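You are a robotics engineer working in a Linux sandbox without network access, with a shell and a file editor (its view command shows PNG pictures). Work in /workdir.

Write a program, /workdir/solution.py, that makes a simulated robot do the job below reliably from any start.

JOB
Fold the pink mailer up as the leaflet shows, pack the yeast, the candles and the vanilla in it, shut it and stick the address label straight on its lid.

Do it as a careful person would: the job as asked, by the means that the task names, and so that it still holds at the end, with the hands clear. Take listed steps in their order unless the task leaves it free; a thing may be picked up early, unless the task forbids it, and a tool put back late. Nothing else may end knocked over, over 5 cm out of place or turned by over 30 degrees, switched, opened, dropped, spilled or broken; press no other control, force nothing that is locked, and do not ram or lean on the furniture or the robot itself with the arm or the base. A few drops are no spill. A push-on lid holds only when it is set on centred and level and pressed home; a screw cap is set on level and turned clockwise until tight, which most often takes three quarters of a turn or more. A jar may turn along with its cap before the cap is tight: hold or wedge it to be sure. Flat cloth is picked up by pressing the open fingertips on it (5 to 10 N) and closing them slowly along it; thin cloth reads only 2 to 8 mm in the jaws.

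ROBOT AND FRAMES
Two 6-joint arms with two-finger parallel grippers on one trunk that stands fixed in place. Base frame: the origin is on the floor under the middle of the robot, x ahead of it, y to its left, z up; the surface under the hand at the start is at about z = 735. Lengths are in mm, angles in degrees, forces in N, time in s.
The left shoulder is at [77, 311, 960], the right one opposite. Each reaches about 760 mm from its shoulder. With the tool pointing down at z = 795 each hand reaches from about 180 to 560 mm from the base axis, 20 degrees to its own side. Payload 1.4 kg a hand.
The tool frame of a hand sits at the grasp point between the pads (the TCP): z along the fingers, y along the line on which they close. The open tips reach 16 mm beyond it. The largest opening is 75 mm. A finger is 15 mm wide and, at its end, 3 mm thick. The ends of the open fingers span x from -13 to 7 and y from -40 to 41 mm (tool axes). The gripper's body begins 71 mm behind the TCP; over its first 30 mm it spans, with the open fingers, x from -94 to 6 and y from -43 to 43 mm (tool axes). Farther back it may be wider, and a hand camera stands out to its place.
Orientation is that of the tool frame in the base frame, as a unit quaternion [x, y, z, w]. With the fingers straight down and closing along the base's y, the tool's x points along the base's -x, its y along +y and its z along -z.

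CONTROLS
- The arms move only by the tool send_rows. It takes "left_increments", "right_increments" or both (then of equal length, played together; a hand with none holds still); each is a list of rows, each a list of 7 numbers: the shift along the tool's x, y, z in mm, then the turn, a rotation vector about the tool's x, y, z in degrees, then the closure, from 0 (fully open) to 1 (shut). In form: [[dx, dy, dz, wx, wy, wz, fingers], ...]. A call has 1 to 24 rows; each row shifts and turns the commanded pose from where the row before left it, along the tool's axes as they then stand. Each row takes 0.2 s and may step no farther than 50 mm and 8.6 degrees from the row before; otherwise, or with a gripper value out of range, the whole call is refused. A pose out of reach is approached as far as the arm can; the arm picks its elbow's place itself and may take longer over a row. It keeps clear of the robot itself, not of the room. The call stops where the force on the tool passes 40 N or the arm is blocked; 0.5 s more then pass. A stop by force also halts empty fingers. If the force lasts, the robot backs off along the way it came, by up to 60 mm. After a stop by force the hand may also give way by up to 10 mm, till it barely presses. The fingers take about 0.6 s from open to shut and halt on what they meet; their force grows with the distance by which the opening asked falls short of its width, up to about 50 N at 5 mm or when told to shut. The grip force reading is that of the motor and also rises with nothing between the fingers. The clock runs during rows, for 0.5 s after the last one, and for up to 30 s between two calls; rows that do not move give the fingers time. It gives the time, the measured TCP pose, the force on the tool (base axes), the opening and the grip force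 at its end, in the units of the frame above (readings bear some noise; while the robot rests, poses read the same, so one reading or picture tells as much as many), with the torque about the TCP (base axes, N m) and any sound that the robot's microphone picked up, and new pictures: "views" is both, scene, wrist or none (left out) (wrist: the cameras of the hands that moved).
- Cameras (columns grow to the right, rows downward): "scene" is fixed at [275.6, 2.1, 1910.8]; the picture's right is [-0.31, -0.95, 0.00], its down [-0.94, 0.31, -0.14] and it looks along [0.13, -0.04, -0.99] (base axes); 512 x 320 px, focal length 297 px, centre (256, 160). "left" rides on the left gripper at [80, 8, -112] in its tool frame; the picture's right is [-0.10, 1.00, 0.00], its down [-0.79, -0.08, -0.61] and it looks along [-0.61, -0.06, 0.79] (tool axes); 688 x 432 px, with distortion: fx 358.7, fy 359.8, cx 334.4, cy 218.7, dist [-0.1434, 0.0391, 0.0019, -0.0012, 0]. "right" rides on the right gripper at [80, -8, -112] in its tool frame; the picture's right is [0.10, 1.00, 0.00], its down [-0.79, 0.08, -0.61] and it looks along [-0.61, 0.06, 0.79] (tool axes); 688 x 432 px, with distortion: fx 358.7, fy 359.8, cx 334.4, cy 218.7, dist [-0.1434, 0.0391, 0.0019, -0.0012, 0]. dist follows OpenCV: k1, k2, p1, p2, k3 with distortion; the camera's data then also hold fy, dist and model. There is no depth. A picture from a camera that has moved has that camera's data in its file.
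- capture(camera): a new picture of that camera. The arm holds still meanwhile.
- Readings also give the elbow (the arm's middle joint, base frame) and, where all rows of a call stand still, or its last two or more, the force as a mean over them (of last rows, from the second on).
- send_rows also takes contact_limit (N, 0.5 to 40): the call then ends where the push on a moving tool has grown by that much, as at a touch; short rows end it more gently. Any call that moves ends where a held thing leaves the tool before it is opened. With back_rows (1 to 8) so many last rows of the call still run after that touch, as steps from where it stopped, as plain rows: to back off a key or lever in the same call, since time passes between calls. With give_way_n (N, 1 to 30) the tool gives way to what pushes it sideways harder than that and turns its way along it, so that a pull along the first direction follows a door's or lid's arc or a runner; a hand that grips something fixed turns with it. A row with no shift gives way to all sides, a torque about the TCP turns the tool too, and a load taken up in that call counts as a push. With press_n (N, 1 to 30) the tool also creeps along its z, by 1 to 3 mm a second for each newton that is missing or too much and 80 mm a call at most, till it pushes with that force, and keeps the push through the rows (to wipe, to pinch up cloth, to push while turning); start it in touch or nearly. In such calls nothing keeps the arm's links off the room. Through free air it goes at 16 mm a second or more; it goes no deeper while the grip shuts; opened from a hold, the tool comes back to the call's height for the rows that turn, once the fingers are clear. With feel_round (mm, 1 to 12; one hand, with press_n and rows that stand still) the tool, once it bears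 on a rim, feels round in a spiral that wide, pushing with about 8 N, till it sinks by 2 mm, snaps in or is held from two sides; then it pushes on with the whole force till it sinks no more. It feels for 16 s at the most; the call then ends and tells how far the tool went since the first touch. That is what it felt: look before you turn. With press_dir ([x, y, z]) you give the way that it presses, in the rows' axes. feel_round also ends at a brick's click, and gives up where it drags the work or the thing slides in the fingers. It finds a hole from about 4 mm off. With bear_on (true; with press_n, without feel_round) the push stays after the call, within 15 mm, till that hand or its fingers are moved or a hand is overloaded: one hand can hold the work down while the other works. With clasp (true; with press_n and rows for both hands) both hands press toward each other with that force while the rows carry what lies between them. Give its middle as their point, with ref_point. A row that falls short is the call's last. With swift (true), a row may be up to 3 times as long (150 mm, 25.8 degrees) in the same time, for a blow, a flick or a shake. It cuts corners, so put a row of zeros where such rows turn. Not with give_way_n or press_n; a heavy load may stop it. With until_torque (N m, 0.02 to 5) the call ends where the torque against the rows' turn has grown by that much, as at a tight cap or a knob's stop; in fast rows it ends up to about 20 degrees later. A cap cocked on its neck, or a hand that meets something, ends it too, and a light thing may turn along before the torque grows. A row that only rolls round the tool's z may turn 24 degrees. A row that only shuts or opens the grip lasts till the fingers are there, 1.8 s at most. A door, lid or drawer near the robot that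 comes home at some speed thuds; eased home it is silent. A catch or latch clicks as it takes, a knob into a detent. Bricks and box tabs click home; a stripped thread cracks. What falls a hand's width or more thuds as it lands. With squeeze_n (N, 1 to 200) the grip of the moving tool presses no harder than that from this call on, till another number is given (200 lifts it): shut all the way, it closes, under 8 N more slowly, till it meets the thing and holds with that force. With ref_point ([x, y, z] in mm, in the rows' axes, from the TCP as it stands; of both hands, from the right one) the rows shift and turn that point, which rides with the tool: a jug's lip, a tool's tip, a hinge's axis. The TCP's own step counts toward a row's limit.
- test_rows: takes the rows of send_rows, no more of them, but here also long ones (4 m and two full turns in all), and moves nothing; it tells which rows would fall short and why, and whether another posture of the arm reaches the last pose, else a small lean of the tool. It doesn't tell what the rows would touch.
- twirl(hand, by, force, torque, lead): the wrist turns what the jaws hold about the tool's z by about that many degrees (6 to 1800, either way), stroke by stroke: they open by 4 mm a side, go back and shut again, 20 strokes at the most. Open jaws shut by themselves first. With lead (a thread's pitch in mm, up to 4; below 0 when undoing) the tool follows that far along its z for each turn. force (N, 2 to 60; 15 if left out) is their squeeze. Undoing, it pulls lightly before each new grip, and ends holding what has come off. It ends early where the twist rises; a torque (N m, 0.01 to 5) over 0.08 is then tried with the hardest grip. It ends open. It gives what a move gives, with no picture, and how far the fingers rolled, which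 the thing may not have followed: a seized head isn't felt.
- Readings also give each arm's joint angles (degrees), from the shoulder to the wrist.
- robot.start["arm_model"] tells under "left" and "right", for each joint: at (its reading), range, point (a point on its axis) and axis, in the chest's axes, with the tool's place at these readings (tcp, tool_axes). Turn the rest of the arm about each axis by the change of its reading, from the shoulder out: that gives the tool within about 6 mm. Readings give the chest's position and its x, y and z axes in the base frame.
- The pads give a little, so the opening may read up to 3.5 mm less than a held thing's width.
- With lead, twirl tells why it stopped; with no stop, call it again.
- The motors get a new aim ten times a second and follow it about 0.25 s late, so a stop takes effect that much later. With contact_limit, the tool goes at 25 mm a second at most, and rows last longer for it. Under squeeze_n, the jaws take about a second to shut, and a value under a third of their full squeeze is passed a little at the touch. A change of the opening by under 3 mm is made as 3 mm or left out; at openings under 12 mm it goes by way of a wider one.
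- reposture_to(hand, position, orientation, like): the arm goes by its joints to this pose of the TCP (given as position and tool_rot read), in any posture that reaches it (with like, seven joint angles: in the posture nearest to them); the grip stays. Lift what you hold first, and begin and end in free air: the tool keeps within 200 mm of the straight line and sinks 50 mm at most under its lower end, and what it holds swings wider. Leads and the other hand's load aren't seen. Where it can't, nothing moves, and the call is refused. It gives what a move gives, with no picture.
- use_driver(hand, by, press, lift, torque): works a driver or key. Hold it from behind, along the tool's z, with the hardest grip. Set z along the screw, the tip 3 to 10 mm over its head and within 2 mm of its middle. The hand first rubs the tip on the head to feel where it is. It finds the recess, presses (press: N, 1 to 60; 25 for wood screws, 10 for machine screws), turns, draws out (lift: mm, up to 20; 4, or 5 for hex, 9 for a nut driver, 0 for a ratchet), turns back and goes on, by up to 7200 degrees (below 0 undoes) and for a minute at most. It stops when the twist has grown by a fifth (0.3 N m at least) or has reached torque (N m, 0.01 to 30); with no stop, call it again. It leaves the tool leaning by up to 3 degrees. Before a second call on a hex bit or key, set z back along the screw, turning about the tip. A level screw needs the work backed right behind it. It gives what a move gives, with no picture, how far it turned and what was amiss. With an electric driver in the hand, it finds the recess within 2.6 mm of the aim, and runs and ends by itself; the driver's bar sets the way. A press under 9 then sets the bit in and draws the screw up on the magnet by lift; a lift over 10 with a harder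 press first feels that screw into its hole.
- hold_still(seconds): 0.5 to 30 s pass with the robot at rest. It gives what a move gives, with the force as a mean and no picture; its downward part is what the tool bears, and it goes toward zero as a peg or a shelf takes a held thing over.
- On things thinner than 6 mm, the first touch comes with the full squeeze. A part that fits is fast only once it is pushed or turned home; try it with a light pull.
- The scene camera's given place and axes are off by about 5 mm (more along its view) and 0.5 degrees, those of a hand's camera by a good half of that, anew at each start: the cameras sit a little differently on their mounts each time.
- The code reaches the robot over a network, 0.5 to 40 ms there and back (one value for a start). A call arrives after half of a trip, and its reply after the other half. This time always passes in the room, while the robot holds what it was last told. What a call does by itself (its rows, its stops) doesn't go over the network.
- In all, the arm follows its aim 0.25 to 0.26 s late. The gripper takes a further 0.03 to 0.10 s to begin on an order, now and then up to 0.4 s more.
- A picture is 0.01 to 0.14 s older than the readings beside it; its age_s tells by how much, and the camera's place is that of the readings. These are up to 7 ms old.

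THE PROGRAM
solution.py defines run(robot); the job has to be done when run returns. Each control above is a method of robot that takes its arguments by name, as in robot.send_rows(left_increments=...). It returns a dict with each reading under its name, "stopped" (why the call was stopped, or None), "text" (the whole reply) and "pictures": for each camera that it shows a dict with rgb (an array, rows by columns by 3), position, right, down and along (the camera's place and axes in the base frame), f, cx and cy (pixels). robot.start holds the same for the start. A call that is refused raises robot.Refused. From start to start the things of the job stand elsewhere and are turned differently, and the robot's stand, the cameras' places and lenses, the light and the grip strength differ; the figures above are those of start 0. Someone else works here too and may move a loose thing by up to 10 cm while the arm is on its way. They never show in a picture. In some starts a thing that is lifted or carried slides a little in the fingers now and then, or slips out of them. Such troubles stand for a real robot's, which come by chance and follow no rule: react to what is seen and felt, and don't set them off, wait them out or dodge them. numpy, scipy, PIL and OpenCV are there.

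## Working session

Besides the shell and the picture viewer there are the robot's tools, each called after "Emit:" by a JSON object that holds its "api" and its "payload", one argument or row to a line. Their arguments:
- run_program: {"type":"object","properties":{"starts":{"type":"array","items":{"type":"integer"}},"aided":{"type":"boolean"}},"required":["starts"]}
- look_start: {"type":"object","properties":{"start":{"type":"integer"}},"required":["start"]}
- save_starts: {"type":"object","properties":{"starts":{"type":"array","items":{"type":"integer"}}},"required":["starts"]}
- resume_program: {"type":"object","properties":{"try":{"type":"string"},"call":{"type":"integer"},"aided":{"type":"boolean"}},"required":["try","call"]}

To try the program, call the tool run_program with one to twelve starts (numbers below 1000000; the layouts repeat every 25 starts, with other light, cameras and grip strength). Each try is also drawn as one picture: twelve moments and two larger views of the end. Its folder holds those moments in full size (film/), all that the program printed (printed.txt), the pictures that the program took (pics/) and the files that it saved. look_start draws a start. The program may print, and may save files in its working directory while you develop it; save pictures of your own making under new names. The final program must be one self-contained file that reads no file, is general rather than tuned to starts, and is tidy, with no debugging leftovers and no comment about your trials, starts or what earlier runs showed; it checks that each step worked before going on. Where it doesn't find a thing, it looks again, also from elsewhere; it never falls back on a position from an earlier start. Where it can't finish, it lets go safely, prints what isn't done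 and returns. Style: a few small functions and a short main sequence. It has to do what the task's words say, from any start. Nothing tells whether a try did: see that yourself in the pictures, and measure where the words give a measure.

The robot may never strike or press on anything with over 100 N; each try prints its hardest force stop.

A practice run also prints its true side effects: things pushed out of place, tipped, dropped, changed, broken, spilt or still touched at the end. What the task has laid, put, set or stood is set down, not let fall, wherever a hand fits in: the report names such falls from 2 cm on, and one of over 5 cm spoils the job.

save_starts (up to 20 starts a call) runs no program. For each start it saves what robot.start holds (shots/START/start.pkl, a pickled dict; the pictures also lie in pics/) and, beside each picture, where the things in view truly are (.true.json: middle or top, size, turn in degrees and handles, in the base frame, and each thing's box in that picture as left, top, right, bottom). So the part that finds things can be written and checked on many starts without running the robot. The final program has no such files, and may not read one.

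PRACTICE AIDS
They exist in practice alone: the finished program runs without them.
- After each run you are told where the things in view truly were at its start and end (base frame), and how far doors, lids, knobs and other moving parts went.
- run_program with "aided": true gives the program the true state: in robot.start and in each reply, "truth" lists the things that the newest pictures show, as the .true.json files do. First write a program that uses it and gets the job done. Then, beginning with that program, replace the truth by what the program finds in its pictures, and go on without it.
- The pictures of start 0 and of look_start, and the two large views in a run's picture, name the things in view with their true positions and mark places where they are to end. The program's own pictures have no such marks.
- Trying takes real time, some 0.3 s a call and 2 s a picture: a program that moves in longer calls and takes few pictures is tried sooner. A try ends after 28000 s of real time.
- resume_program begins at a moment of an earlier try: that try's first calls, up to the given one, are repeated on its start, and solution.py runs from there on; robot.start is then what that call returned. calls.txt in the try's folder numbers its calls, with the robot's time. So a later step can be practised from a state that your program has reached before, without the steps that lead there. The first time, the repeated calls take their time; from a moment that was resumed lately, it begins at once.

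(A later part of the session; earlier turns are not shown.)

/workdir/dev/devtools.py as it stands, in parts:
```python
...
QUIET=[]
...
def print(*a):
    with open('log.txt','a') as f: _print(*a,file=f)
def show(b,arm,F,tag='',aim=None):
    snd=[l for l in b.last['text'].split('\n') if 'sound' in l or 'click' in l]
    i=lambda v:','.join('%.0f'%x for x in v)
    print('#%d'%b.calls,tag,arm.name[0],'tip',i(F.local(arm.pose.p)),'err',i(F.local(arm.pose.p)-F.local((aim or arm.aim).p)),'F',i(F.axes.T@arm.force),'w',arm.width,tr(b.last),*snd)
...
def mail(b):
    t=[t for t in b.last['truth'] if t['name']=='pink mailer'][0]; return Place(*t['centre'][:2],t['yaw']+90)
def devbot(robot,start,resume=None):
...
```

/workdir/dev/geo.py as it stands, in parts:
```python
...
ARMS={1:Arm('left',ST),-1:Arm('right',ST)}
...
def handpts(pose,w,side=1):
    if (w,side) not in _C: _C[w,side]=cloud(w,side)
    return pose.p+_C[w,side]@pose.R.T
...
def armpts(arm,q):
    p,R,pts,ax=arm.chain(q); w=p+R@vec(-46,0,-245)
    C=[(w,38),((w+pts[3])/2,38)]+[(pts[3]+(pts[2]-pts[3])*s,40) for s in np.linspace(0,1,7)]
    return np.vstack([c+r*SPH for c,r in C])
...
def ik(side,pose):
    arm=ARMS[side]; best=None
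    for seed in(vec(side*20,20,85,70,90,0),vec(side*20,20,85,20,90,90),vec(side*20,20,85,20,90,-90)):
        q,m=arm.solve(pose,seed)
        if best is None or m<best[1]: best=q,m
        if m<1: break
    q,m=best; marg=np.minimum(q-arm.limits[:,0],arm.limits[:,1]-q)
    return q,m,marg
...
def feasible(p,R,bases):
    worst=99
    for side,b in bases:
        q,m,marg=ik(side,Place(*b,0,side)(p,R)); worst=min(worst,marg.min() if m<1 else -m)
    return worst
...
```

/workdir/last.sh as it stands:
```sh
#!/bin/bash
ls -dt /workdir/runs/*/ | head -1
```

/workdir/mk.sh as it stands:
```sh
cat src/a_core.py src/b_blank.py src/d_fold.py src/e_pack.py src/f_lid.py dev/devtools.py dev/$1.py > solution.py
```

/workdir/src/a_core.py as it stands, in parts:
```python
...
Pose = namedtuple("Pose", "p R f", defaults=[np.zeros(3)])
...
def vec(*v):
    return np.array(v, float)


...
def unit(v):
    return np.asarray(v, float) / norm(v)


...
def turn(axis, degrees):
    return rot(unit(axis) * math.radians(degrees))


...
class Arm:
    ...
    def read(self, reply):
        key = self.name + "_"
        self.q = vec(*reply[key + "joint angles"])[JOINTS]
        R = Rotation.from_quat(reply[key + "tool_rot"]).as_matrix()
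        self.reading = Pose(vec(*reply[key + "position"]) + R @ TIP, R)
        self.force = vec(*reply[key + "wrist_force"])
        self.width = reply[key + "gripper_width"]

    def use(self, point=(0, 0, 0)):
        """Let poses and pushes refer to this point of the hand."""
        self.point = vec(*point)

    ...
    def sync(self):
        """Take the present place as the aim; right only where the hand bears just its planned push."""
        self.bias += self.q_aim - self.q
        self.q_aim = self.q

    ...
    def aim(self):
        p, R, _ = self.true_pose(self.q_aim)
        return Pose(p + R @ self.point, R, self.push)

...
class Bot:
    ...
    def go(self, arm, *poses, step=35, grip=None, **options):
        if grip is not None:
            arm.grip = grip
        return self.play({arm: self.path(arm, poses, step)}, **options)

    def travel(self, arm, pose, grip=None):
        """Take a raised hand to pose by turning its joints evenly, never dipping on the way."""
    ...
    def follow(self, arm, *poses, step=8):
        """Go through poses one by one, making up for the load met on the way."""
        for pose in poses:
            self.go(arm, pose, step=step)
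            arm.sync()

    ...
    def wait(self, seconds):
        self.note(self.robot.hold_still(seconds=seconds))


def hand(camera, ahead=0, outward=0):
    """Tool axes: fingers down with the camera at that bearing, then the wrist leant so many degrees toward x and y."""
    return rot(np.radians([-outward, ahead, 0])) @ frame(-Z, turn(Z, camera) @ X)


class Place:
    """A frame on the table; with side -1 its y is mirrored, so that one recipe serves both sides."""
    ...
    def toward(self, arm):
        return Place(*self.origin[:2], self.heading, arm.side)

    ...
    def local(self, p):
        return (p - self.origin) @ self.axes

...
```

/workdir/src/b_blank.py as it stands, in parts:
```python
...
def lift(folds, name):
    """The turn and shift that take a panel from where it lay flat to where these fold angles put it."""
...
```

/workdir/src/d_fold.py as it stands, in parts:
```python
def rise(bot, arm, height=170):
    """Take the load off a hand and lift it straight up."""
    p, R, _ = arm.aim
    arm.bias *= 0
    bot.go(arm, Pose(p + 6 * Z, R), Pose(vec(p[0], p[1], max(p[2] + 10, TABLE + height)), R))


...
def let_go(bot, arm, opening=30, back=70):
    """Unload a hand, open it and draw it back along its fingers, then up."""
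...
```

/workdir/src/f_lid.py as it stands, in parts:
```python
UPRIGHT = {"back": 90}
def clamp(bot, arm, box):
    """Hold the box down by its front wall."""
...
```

```bash
cd /workdir
cat >> src/f_lid.py <<'E'


def fold_wing(bot, arm, box):
    """Push a wing round with one finger, then squeeze it toward the lid."""
    side = box.toward(arm)
    folds = {**UPRIGHT, "lid": -9}
    lid, t = lift(folds, "lid")
    tool = hand(262, 8, 48)
    across = tool[:, 1] * np.sign(tool[0, 1])

    def at(angle, opening, push=0, out=0):
        R, t = lift({**folds, ("wing", 1): angle}, ("wing", 1))
        return side(R @ vec(178, 130 + out, -3) + t + across * opening / 2, tool, push * R[:, 2])

    arm.use()
    bot.travel(arm, at(-22, 62, out=60), grip=1 - 62 / 75)
    arm.sync()
    for angle, push in ((-22, 0), (0, 1), (25, 3), (50, 3), (75, 3), (95, 3), (115, 3), (135, 3)):
        bot.follow(arm, at(angle, 62, push))
        show(bot, arm, side, 'wing %d' % angle, at(angle, 62, push))
    shut = side(lid @ vec(178, 40, 9) + t, tool)
    arm.bias *= 0.5
    bot.go(arm, shut, step=5, grip=1 - 18 / 75, squeeze_n=25)
    bot.wait(3)
    show(bot, arm, side, 'pinched')
    arm.bias *= 0
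    bot.go(arm, at(110, 62), step=8, grip=1 - 62 / 75, squeeze_n=200)
    bot.go(arm, Pose(arm.aim.p + side.axes @ vec(0, 90, 20), arm.aim.R), step=15)
    show(bot, arm, side, 'wing left')
E
cat > dev/e18.py <<'E'
def run(robot):
    b=devbot(robot,17,resume='064_start17'); L,R=b.arms; QUIET.append(1)
    M=mail(b)
    b.go(L,Pose(L.aim.p+vec(0,150,0),L.aim.R))
    fold_wing(b,L,M)
    let_go(b,R,45,50); b.travel(R,M.toward(R)((60,200,200),hand(180,0,45))); show(b,R,M,'off')
    b.travel(L,M((-40,170,150),hand(180,-10,45)))
    clamp(b,L,mail(b))
    fold_wing(b,R,mail(b))
    let_go(b,L,45,50); show(b,R,M,'off')
E
sh mk.sh e18; python3 dev/dry.py 064_start17 313
```

```text
Traceback (most recent call last):
  File "/workdir/dev/dry.py", line 25, in <module>
    G['run'](f); print('dry ok, t=%.0f calls %d'%(f.t,G['BOT'][0].calls))
    ~~~~~~~~^^^
  File "solution.py", line 752, in run
    let_go(b,R,45,50); b.travel(R,M.toward(R)((60,200,200),hand(180,0,45))); show(b,R,M,'off')
                       ~~~~~~~~^^^^^^^^^^^^^^^^^^^^^^^^^^^^^^^^^^^^^^^^^^^^
  File "solution.py", line 243, in travel
    raise Failed(f"the {arm.name} hand does not reach {pose.p.round()}")
Failed: the right hand does not reach [ 494. -230.  935.]
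```

```bash
cd /workdir && sed -i 's/(60,200,200),hand(180,0,45)/(-20,200,160),hand(180,-10,45)/' dev/e18.py; sh mk.sh e18; python3 dev/dry.py 064_start17 313
```

```text
Traceback (most recent call last):
  File "/workdir/dev/dry.py", line 25, in <module>
    G['run'](f); print('dry ok, t=%.0f calls %d'%(f.t,G['BOT'][0].calls))
    ~~~~~~~~^^^
  File "solution.py", line 755, in run
    fold_wing(b,R,mail(b))
    ~~~~~~~~~^^^^^^^^^^^^^
  File "solution.py", line 676, in fold_wing
    bot.travel(arm, at(-22, 62, out=60), grip=1 - 62 / 75)
    ~~~~~~~~~~^^^^^^^^^^^^^^^^^^^^^^^^^^^^^^^^^^^^^^^^^^^^
  File "solution.py", line 243, in travel
    raise Failed(f"the {arm.name} hand does not reach {pose.p.round()}")
Failed: the right hand does not reach [ 575. -202.  845.]
```

Emit:
{"api": "resume_program", "payload": {
  "try": "064_start17",
  "call": 314,
  "aided": true
}}

```text
start 17: the program crashed; ended at 632 s after 26 calls; force stops 0; side effects: mo box front is still touched; picture: runs/065_start17/film.png
truly, at the start (base frame, mm): pink mailer middle [386.0, -38.0, 736.0], turned -91.0 degrees; yeast middle [507.0, 184.0, 745.0], turned 140.0 degrees; pink mailer inside top [390.0, -38.0, 738.0], turned -91.0 degrees; candles middle [479.0, 285.0, 744.0], turned 82.0 degrees; vanilla middle [474.0, 392.0, 744.0], turned 102.0 degrees; address label middle [432.0, -404.0, 810.0], turned -98.0 degrees; pink mailer left inner wall middle [389.0, 170.0, 736.0], turned to 0.0 degrees (shut 90.0, open 0.0); pink mailer left wall top middle [388.0, 133.0, 736.0], turned to 0.0 degrees (shut 90.0, open 0.0); pink mailer left outer wall middle [388.0, 95.0, 736.0], turned to 0.0 degrees (shut 90.0, open 0.0); pink mailer left front ear middle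 [293.0, 86.0, 736.0], turned to -0.0 degrees (shut 90.0, open 0.0); pink mailer left back ear middle [482.0, 83.0, 736.0], turned to 0.0 degrees (shut 90.0, open 0.0); label feeder middle [472.0, -409.0, 772.0], turned -98.0 degrees; pink mailer left lid wing middle [578.0, 72.0, 736.0], turned to 0.0 degrees (shut 90.0, open 0.0); pink mailer front wall middle [290.0, -37.0, 736.0], turned to 0.0 degrees (shut 90.0, open 0.0); pink mailer back wall middle [482.0, -40.0, 736.0], turned to -0.0 degrees (shut 90.0, open 0.0); pink mailer right inner wall middle [383.0, -246.0, 736.0], turned to 0.0 degrees (shut 90.0, open 0.0)
truly, at the end (base frame, mm): pink mailer middle [423.0, -33.0, 737.0], turned -87.0 degrees; yeast middle [511.0, 185.0, 745.0], turned 140.0 degrees; pink mailer inside top [427.0, -33.0, 738.0], turned -87.0 degrees; candles middle [479.0, 285.0, 744.0], turned 82.0 degrees; vanilla middle [474.0, 392.0, 744.0], turned 102.0 degrees; address label middle [432.0, -404.0, 810.0], turned -98.0 degrees; pink mailer front wall middle [362.0, -37.0, 771.0], turned to 90.6 degrees (shut 90.0, open 0.0); pink mailer left inner wall middle [418.0, 58.0, 771.0], turned to 88.4 degrees (shut 90.0, open 0.0); pink mailer left wall top middle [417.0, 62.0, 805.0], turned to 91.0 degrees (shut 90.0, open 0.0); pink mailer left outer wall middle [417.0, 65.0, 771.0], turned to 89.6 degrees (shut 90.0, open 0.0); pink mailer left back ear middle [451.0, 64.0, 770.0], turned to 89.5 degrees (shut 90.0, open 0.0); pink mailer back wall middle [485.0, -29.0, 771.0], turned to 89.6 degrees (shut 90.0, open 0.0); pink mailer left lid wing middle [466.0, 56.0, 870.0], turned to 90.8 degrees (shut 90.0, open 0.0); pink mailer right lid wing middle [503.0, -141.0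, 865.0], turned to -0.0 degrees (shut 90.0, open 0.0); pink mailer right wall top middle [428.0, -128.0, 805.0], turned to 91.5 degrees (shut 90.0, open 0.0); pink mailer right inner wall middle [428.0, -124.0, 771.0], turned to 87.9 degrees (shut 90.0, open 0.0)
truly, parts that move: pink mailer left inner wall turns from 90 (shut) to 0 (open) degrees: 0 at the start, 0 to 88.4 on the way, 88.4 at the end; pink mailer left wall top turns from 90 (shut) to 0 (open) degrees: 0 at the start, 0 to 91 on the way, 91 at the end; pink mailer left outer wall turns from 90 (shut) to 0 (open) degrees: 0 at the start, 0 to 89.6 on the way, 89.6 at the end; pink mailer left front ear turns from 90 (shut) to 0 (open) degrees: -0 at the start, -0 to -0 on the way, -0 at the end; pink mailer left back ear turns from 90 (shut) to 0 (open) degrees: 0 at the start, 0 to 89.6 on the way, 89.5 at the end; pink mailer left lid wing turns from 90 (shut) to 0 (open) degrees: 0 at the start, -1.3 to 163.3 on the way, 90.8 at the end; pink mailer front wall turns from 90 (shut) to 0 (open) degrees: 0 at the start, 0 to 91.1 on the way, 90.6 at the end; pink mailer back wall turns from 90 (shut) to 0 (open) degrees: -0 at the start, -0 to 91.1 on the way, 89.6 at the end
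Traceback (most recent call last):
  File "solution.py", line 755, in run
    fold_wing(b,R,mail(b))
    ~~~~~~~~~^^^^^^^^^^^^^
  File "solution.py", line 676, in fold_wing
    bot.travel(arm, at(-22, 62, out=60), grip=1 - 62 / 75)
    ~~~~~~~~~~^^^^^^^^^^^^^^^^^^^^^^^^^^^^^^^^^^^^^^^^^^^^
  File "solution.py", line 243, in travel
    raise Failed(f"the {arm.name} hand does not reach {pose.p.round()}")
<run_path>.Failed: the right hand does not reach [ 574. -202.  845.]
```

```bash
cd /workdir && cat $(./last.sh)/log.txt; tail -3 $(./last.sh)/printed.txt
```

```text
resume 581.3 581.3
#317 wing -22 l tip 115,120,112 err -5,-0,-2 F 4,-0,-1 w 61.7 M424,-33,737 y3 t0 lid=-12
#318 wing 0 l tip 103,125,116 err -1,-0,-1 F 4,1,-1 w 61.7 M424,-33,737 y3 t0 wL=6
#319 wing 25 l tip 84,123,118 err -2,-0,-1 F 4,1,-1 w 61.7 M424,-33,737 y3 t0 wL=16
#320 wing 50 l tip 72,116,121 err 2,2,-1 F 5,1,-2 w 61.7 M424,-33,737 y3 t0 wL=35
#321 wing 75 l tip 59,96,128 err -1,-2,5 F 4,2,-1 w 61.7 M424,-33,737 y3 t0 lid=-4 wL=73
#322 wing 95 l tip 60,83,126 err 2,-1,3 F 1,3,1 w 61.9 M424,-33,737 y3 t0 flap=101 lid=-8 wL=92
#323 wing 115 l tip 60,70,124 err 1,1,1 F -2,1,0 w 61.9 M424,-33,736 y3 t0 flap=101 lid=-10 wL=111
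#324 wing 135 l tip 69,58,124 err 3,2,2 F -4,2,1 w 61.9 M424,-33,736 y3 t0 flap=101 lid=-12 wL=128
#326 pinched l tip 60,41,116 err -2,1,-2 F -2,0,-1 w 16.6 M425,-33,737 y2 t0 flap=101 lid=-6 wL=163
#328 wing left l tip 59,161,137 err -0,-1,-7 F -2,-0,1 w 62.1 M425,-33,737 y2 t0 wL=91
#333 off r tip -22,-202,159 err -2,-2,-1 F -2,1,0 w 44.8 M424,-33,736 y3 t0 flap=101 lid=-11 wL=91
#339 clamped l tip -63,44,46 err -2,-1,0 F -2,-1,19 w 2.5 M423,-33,737 y3 t0 lid=-11 wL=91
  File "solution.py", line 243, in travel
    raise Failed(f"the {arm.name} hand does not reach {pose.p.round()}")
<run_path>.Failed: the right hand does not reach [ 574. -202.  845.]
```

```bash
cd /workdir && cat > tmp/g2.py <<'E'
exec(open('/workdir/dev/geo.py').read())
B=[(s,(x,y)) for s in(1,-1) for x in(385,425) for y in(-70,15)]
for p in((125,180,110),(115,120,112),(59,96,128),(60,41,116)):
  for be in(240,250,262):
    print(p,be,[[int(feasible(vec(*p),hand(be,a,o),B)) for o in(40,48,56)] for a in(-8,0,8)])
E
python3 tmp/g2.py
```

```text
(125, 180, 110) 240 [[22, 19, 13], [-54, -58, -34], [-55, -67, -80]]
(125, 180, 110) 250 [[24, 21, 15], [-6, -15, -54], [-58, -62, -78]]
(125, 180, 110) 262 [[26, 23, 18], [7, -6, -41], [-48, -60, -76]]
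(115, 120, 112) 240 [[35, 35, 31], [16, 15, 11], [-21, -26, -39]]
(115, 120, 112) 250 [[28, 27, 25], [18, 17, 14], [-41, -28, -65]]
(115, 120, 112) 262 [[16, 15, 13], [20, 20, 17], [-18, -33, -44]]
(59, 96, 128) 240 [[32, 31, 29], [30, 31, 30], [15, 14, 12]]
(59, 96, 128) 250 [[22, 21, 19], [25, 25, 24], [16, 16, 14]]
(59, 96, 128) 262 [[10, 9, 6], [13, 13, 11], [17, 18, 16]]
(60, 41, 116) 240 [[25, 23, 19], [27, 26, 23], [23, 25, 26]]
(60, 41, 116) 250 [[14, 13, 9], [17, 16, 13], [21, 20, 18]]
(60, 41, 116) 262 [[-1, -8, -20], [5, 4, -6], [9, 8, 6]]
```

```bash
cd /workdir && python3 - <<'E'
s=open('src/f_lid.py').read()
s=s.replace('''    tool = hand(262, 8, 48)
    across = tool[:, 1] * np.sign(tool[0, 1])

''','''
''').replace('''        R, t = lift({**folds, ("wing", 1): angle}, ("wing", 1))
''','''        R, t = lift({**folds, ("wing", 1): angle}, ("wing", 1))
        tool = hand(258, np.interp(angle, (0, 110), (-8, 5)), 44)
        across = tool[:, 1] * np.sign(tool[0, 1])
''').replace("shut = side(lid @ vec(178, 40, 9) + t, tool)","shut = side(lid @ vec(178, 40, 8) + t, hand(261, 6, 44))").replace("1 - 18 / 75","1 - 15 / 75")
s+='''

def shut_lid(bot, arm, box):
    """Lay a finger over the lid's front edge and press it down."""
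    side, tool = box.toward(arm), hand(90, -40, 10)
    back = unit(turn(Y, -63) @ Z)

    def at(angle, push=0, above=0):
        R, t = lift({**UPRIGHT, "lid": angle}, "lid")
        return side(R @ vec(248, 0, 0) + t + (7 + above) * Z - 22 * back, tool, -push * Z)

    arm.use()
    bot.travel(arm, at(-11, above=45), grip=1)
    arm.sync()
    for angle, push in ((-11, 0), (-5, 3), (10, 4), (25, 4), (40, 3), (50, 2), (56, 2), (62, 2), (68, 2), (76, 2), (84, 2), (90, 3), (90, 10), (90, 20)):
        bot.follow(arm, at(angle, push))
        show(bot, arm, side, 'lid %d' % angle, at(angle, push))
    bot.wait(3)
    rise(bot, arm)
    show(bot, arm, side, 'left')
'''
open('src/f_lid.py','w').write(s)
E
cat > dev/e18.py <<'E'
def run(robot):
    b=devbot(robot,17,resume='065_start17'); L,R=b.arms; QUIET.append(1)
    M=mail(b)
    fold_wing(b,R,mail(b))
    let_go(b,L,45,50); show(b,R,M,'off')
    b.travel(L,Pose(vec(330,300,950),hand(180,-20,0)))
    b.go(R,Pose(R.aim.p+vec(0,0,110),R.aim.R))
    shut_lid(b,R,mail(b))
E
sh mk.sh e18; python3 dev/dry.py 065_start17 339
```

```text
Traceback (most recent call last):
  File "/workdir/dev/dry.py", line 25, in <module>
    G['run'](f); print('dry ok, t=%.0f calls %d'%(f.t,G['BOT'][0].calls))
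    ~~~~~~~~^^^
  File "solution.py", line 773, in run
    b.go(R,Pose(R.aim.p+vec(0,0,110),R.aim.R))
    ~~~~^^^^^^^^^^^^^^^^^^^^^^^^^^^^^^^^^^^^^^
  File "solution.py", line 237, in go
    return self.play({arm: self.path(arm, poses, step)}, **options)
           ~~~~~~~~~^^^^^^^^^^^^^^^^^^^^^^^^^^^^^^^^^^^^^^^^^^^^^^^
  File "solution.py", line 225, in play
    self.send({arm: [arm.command(pose) for pose in poses] for arm, poses in paths.items()}, **options)
                     ~~~~~~~~~~~^^^^^^
  File "solution.py", line 165, in command
    raise Failed(f"the {self.name} hand does not reach {pose.p.round()}")
Failed: the right hand does not reach [ 490. -191.  936.]
```

```bash
cd /workdir && sed -i 's/(7 + above) \* Z/(2 + above) * Z/; s/hand(90, -40, 10)/hand(90, -40, 0)/' src/f_lid.py && sed -i 's/    b.go(R,Pose(R.aim.p+vec(0,0,110),R.aim.R))/    b.travel(R,M.toward(R)((20,190,230),hand(170,-30,35)))/' dev/e18.py; sh mk.sh e18; python3 dev/dry.py 065_start17 339
```

```text
dry ok, t=693 calls 375
```

Emit:
{"api": "resume_program", "payload": {
  "try": "065_start17",
  "call": 340,
  "aided": true
}}

```text
start 17: the program ran to its end; ended at 699 s after 36 calls; force stops 0; side effects: none; picture: runs/066_start17/film.png
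truly, at the start (base frame, mm): pink mailer middle [386.0, -38.0, 736.0], turned -91.0 degrees; yeast middle [507.0, 184.0, 745.0], turned 140.0 degrees; pink mailer inside top [390.0, -38.0, 738.0], turned -91.0 degrees; candles middle [479.0, 285.0, 744.0], turned 82.0 degrees; vanilla middle [474.0, 392.0, 744.0], turned 102.0 degrees; address label middle [432.0, -404.0, 810.0], turned -98.0 degrees; pink mailer left inner wall middle [389.0, 170.0, 736.0], turned to 0.0 degrees (shut 90.0, open 0.0); pink mailer left wall top middle [388.0, 133.0, 736.0], turned to 0.0 degrees (shut 90.0, open 0.0); pink mailer left outer wall middle [388.0, 95.0, 736.0], turned to 0.0 degrees (shut 90.0, open 0.0); pink mailer left front ear middle [293.0, 86.0, 736.0], turned to -0.0 degrees (shut 90.0, open 0.0); pink mailer left back ear middle [482.0, 83.0, 736.0], turned to 0.0 degrees (shut 90.0, open 0.0); label feeder middle [472.0, -409.0, 772.0], turned -98.0 degrees; pink mailer left lid wing middle [578.0, 72.0, 736.0], turned to 0.0 degrees (shut 90.0, open 0.0); pink mailer front wall middle [290.0, -37.0, 736.0], turned to 0.0 degrees (shut 90.0, open 0.0); pink mailer back wall middle [482.0, -40.0, 736.0], turned to -0.0 degrees (shut 90.0, open 0.0); pink mailer right inner wall middle [383.0, -246.0, 736.0], turned to 0.0 degrees (shut 90.0, open 0.0)
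truly, at the end (base frame, mm): pink mailer middle [407.0, -38.0, 736.0], turned -86.0 degrees; yeast middle [511.0, 185.0, 745.0], turned 140.0 degrees; pink mailer inside top [411.0, -37.0, 738.0], turned -86.0 degrees; candles middle [479.0, 285.0, 744.0], turned 82.0 degrees; vanilla middle [474.0, 392.0, 744.0], turned 102.0 degrees; address label middle [432.0, -404.0, 810.0], turned -98.0 degrees; pink mailer tuck flap middle [339.0, -42.0, 861.0], turned to 55.4 degrees (shut 90.0, open 0.0); pink mailer lid middle [417.0, -37.0, 839.0], turned to 54.8 degrees (shut 90.0, open 0.0); pink mailer left lid wing middle [397.0, 49.0, 818.0], turned to 90.7 degrees (shut 90.0, open 0.0); pink mailer right lid wing middle [409.0, -123.0, 818.0], turned to 93.6 degrees (shut 90.0, open 0.0); pink mailer front wall middle [346.0, -42.0, 771.0], turned to 91.0 degrees (shut 90.0, open 0.0); pink mailer left wall top middle [400.0, 57.0, 805.0], turned to 90.9 degrees (shut 90.0, open 0.0); pink mailer right wall top middle [414.0, -133.0, 805.0], turned to 91.5 degrees (shut 90.0, open 0.0); pink mailer back wall middle [468.0, -33.0, 771.0], turned to 91.1 degrees (shut 90.0, open 0.0); pink mailer right inner wall middle [413.0, -129.0, 771.0], turned to 87.9 degrees (shut 90.0, open 0.0); pink mailer right front ear middle [380.0, -135.0, 769.0], turned to 89.6 degrees (shut 90.0, open 0.0)
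truly, parts that move: pink mailer left inner wall turns from 90 (shut) to 0 (open) degrees: 0 at the start, 0 to 88.5 on the way, 88.5 at the end; pink mailer left wall top turns from 90 (shut) to 0 (open) degrees: 0 at the start, 0 to 91 on the way, 90.9 at the end; pink mailer left outer wall turns from 90 (shut) to 0 (open) degrees: 0 at the start, 0 to 0 on the way, 0 at the end; pink mailer left front ear turns from 90 (shut) to 0 (open) degrees: -0 at the start, -0 to -0 on the way, -0 at the end; pink mailer left back ear turns from 90 (shut) to 0 (open) degrees: 0 at the start, 0 to 0 on the way, 0 at the end; pink mailer left lid wing turns from 90 (shut) to 0 (open) degrees: 0 at the start, 0 to 163.3 on the way, 90.7 at the end; pink mailer front wall turns from 90 (shut) to 0 (open) degrees: 0 at the start, 0 to 91.1 on the way, 91 at the end; pink mailer back wall turns from 90 (shut) to 0 (open) degrees: -0 at the start, -0 to 91.1 on the way, 91.1 at the end
```

```bash
cd /workdir && cat $(./last.sh)/log.txt; tail -3 $(./last.sh)/printed.txt
```

```text
resume 632.1 632.1
#341 wing -22 r tip 117,123,119 err -2,1,-4 F 5,2,-1 w 61.9 M423,-33,737 y3 t0 lid=-10 wL=91
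#342 wing 0 r tip 102,126,124 err -1,-1,-1 F 4,2,-0 w 61.9 M423,-33,737 y3 t1 lid=-6 wL=91 wR=8
#343 wing 25 r tip 82,122,125 err -3,-3,-1 F 2,2,-1 w 61.7 M423,-33,738 y3 t1 wL=91 wR=18
#344 wing 50 r tip 74,117,128 err 4,3,1 F 5,2,-1 w 61.7 M423,-33,738 y3 t1 wL=91 wR=27
#345 wing 75 r tip 61,97,131 err 1,-1,4 F 3,3,-0 w 61.9 M423,-33,738 y3 t1 flap=101 wL=91 wR=68
#346 wing 95 r tip 56,81,129 err -1,-2,2 F -3,2,1 w 61.9 M423,-33,737 y3 t0 flap=101 lid=-8 wL=91 wR=96
#347 wing 115 r tip 59,68,127 err -0,-0,1 F -3,1,-0 w 61.9 M423,-33,737 y3 t0 flap=101 lid=-10 wR=113
#348 wing 135 r tip 70,57,125 err 3,2,1 F -0,2,1 w 61.9 M423,-33,736 y3 t0 flap=101 lid=-12 wR=129
#350 pinched r tip 58,41,113 err -4,1,-6 F 2,-0,-0 w 13.5 M423,-33,737 y3 t0 flap=101 lid=-5 wR=168
#352 wing left r tip 57,164,144 err -1,2,-2 F -0,-0,-0 w 61.9 M423,-33,737 y3 t0 wL=91 wR=94
#356 off r tip 57,-164,144 err -1,-2,-2 F -1,0,-0 w 61.9 M421,-35,736 y3 t0 flap=101 lid=-11 wL=91 wR=94
#360 lid -11 r tip 105,2,179 err 0,2,1 F 2,-1,0 w 0.0 M421,-35,736 y3 t0 flap=101 lid=-11 wL=91 wR=94
#361 lid -5 r tip 95,-0,180 err 2,-0,0 F 3,-2,3 w 0.0 M421,-35,736 y3 t0 flap=101 lid=-7 wL=91 wR=94
#362 lid 10 r tip 63,-0,180 err 0,-0,2 F 1,-0,5 w 0.0 M421,-35,736 y3 t0 flap=101 lid=7 wL=91 wR=94
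#363 lid 25 r tip 32,0,172 err -1,0,2 F 1,-2,5 w 0.0 M421,-35,736 y3 t0 flap=101 lid=22 wL=91 wR=94
#364 lid 40 r tip 3,0,150 err -3,0,-4 F 1,-2,2 w 0.0 M422,-35,736 y3 t0 flap=101 lid=40 wL=91 wR=94
#365 lid 50 r tip -7,0,141 err 1,0,2 F 2,-3,2 w 0.0 M422,-35,737 y3 t0 flap=101 lid=46 wL=91 wR=94
#366 lid 56 r tip -13,0,133 err 2,0,3 F 3,-0,2 w 0.0 M421,-35,737 y3 t0 flap=101 lid=51 wL=91 wR=94
#367 lid 62 r tip -20,0,122 err 2,0,3 F 1,1,2 w 0.0 M420,-35,737 y3 t0 flap=101 lid=59 wL=91 wR=94
#368 lid 68 r tip -18,-3,118 err 9,-3,10 F 1,-0,6 w 0.0 M419,-35,736 y3 t0 flap=101 lid=59 wL=91 wR=94
#369 lid 76 r tip -17,-4,115 err 16,-4,23 F 2,1,9 w 0.0 M419,-35,736 y3 t0 flap=99 lid=59 wL=91 wR=94
#370 lid 84 r tip -36,-3,77 err -0,-3,0 F 1,1,11 w 0.0 M408,-37,736 y4 t0 flap=60 lid=86 wL=91 wR=94
#371 lid 90 r tip -34,-1,76 err 3,-1,12 F -2,2,15 w 0.0 M408,-37,736 y4 t0 flap=59 lid=86 wL=91 wR=94
#372 lid 90 r tip -35,3,71 err 1,3,7 F -3,1,26 w 0.0 M408,-37,736 y4 t0 flap=49 lid=87 wL=91 wR=94
#373 lid 90 r tip -34,3,72 err 2,3,8 F -5,2,36 w 0.0 M408,-37,736 y4 t0 flap=38 lid=87 wL=91 wR=94
#375 left r tip -35,5,167 err -1,3,-3 F 1,-0,-2 w 0.0 M407,-38,736 y4 t0 flap=55 lid=55 wL=91 wR=94
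```

```bash
cd /workdir
cat > tmp/g2.py <<'E'
exec(open('/workdir/dev/geo.py').read())
from scipy.spatial import cKDTree
BOX={'front':90,'back':90,'flap':99,('wing',1):93,('wing',-1):93}
for s in(1,-1): BOX.update({('outer',s):90,('top',s):90,('inner',s):90,('front ear',s):90,('back ear',s):90})
def lidhand(a,y,Rr):
    R,t=lift({'back':90,'lid':a},'lid'); p=R@vec(248,y,0)+t+vec(20,0,-9); return p,hand(*Rr)
def full(side,p,R):
    pl=Place(410,-30,0,side); q,m,marg=ik(side,pl(p,R)); P=np.vstack([handpts(Pose(p,R),0),pl.local(armpts(ARMS[side],q))]); return P*[1,side,1],(marg.min() if m<1 else -m)
for ys,Rs in((50,(90,-45,25)),(50,(90,-45,40)),(55,(90,-50,30)),(55,(110,-45,35)),(55,(70,-45,35)),(55,(90,-35,45))):
    S,mg=full(1,vec(-54,ys,69),hand(*Rs)); 
    H=handpts(Pose(vec(-54,ys,69),hand(*Rs)),0); H=H[abs(H[:,1])<83]; r=np.hypot(H[:,0]-61.5,H[:,2]-70.5)
    prof=[int(r[(H[:,2]>z)&(H[:,2]<=z+15)].min()) for z in(60,75,90,105,120) if((H[:,2]>z)&(H[:,2]<=z+15)).any()]
    lo=H[(H[:,0]<-59)&(H[:,0]>-64),2].min()
    o=[]
    for yl,Rl in((45,(90,-40,0)),(45,(90,-40,15)),(55,(90,-40,25)),(55,(90,-30,25))):
        d=[]
        for a in(-10,55,75,90):
            P,m=full(-1,*lidhand(a,yl,Rl)); d.append((int(cKDTree(S).query(P)[0].min()),int(m)))
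        o.append('%s ik%d'%([x[0] for x in d],min(x[1] for x in d)))
    print(ys,Rs,'ik%d'%mg,prof,'lo %.0f'%lo,*o)
E
python3 tmp/g2.py
```

```text
50 (90, -45, 25) ik33 [112, 116, 125, 135, 145] lo 68 [103, 3, 1, 0] ik48 [104, 4, 1, 1] ik35 [107, 4, 1, 1] ik26 [125, 11, 2, 3] ik33
50 (90, -45, 40) ik23 [112, 115, 126, 136, 147] lo 66 [105, 0, 0, 1] ik48 [106, 2, 2, 4] ik35 [113, 18, 7, 8] ik26 [130, 31, 8, 15] ik33
55 (90, -50, 30) ik26 [112, 116, 127, 139, 151] lo 67 [112, 3, 3, 1] ik48 [114, 3, 2, 1] ik35 [117, 15, 3, 3] ik26 [135, 25, 6, 6] ik33
55 (110, -45, 35) ik25 [113, 113, 121, 128, 136] lo 67 [78, 1, 2, 1] ik48 [84, 2, 1, 3] ik35 [96, 22, 4, 13] ik26 [111, 30, 5, 10] ik33
55 (70, -45, 35) ik23 [111, 116, 127, 136, 150] lo 69 [119, 5, 2, 0] ik48 [130, 13, 3, 4] ik35 [138, 22, 3, 8] ik26 [154, 39, 8, 9] ik33
55 (90, -35, 45) ik23 [112, 114, 122, 130, 138] lo 67 [87, 3, 2, 1] ik48 [91, 4, 2, 6] ik35 [103, 23, 16, 24] ik26 [117, 34, 20, 26] ik33
```

```bash
cd /workdir && ls && wc -l src/*.py dev/*.py
```

```text
dev
last.sh
mk.sh
pics
runs
shots
solution.py
src
start0
tmp
  302 src/a_core.py
   41 src/b_blank.py
  213 src/d_fold.py
   35 src/e_pack.py
  118 src/f_lid.py
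   40 dev/ba.py
   31 dev/ba2.py
   55 dev/calfit.py
   24 dev/calmodel.py
   57 dev/devtools.py
   25 dev/dry.py
   15 dev/dv.py
   20 dev/e1.py
   37 dev/e10.py
   10 dev/e11.py
   10 dev/e12.py
   21 dev/e13.py
   18 dev/e14.py
   10 dev/e15.py
   15 dev/e16.py
   10 dev/e17.py
    8 dev/e18.py
   30 dev/e2.py
   15 dev/e3.py
   14 dev/e4.py
   17 dev/e5.py
   39 dev/e6.py
   16 dev/e7.py
   18 dev/e8.py
    9 dev/e9.py
   80 dev/geo.py
   13 dev/hist.py
   39 dev/kin.py
   42 dev/lib0.py
 1447 total
```

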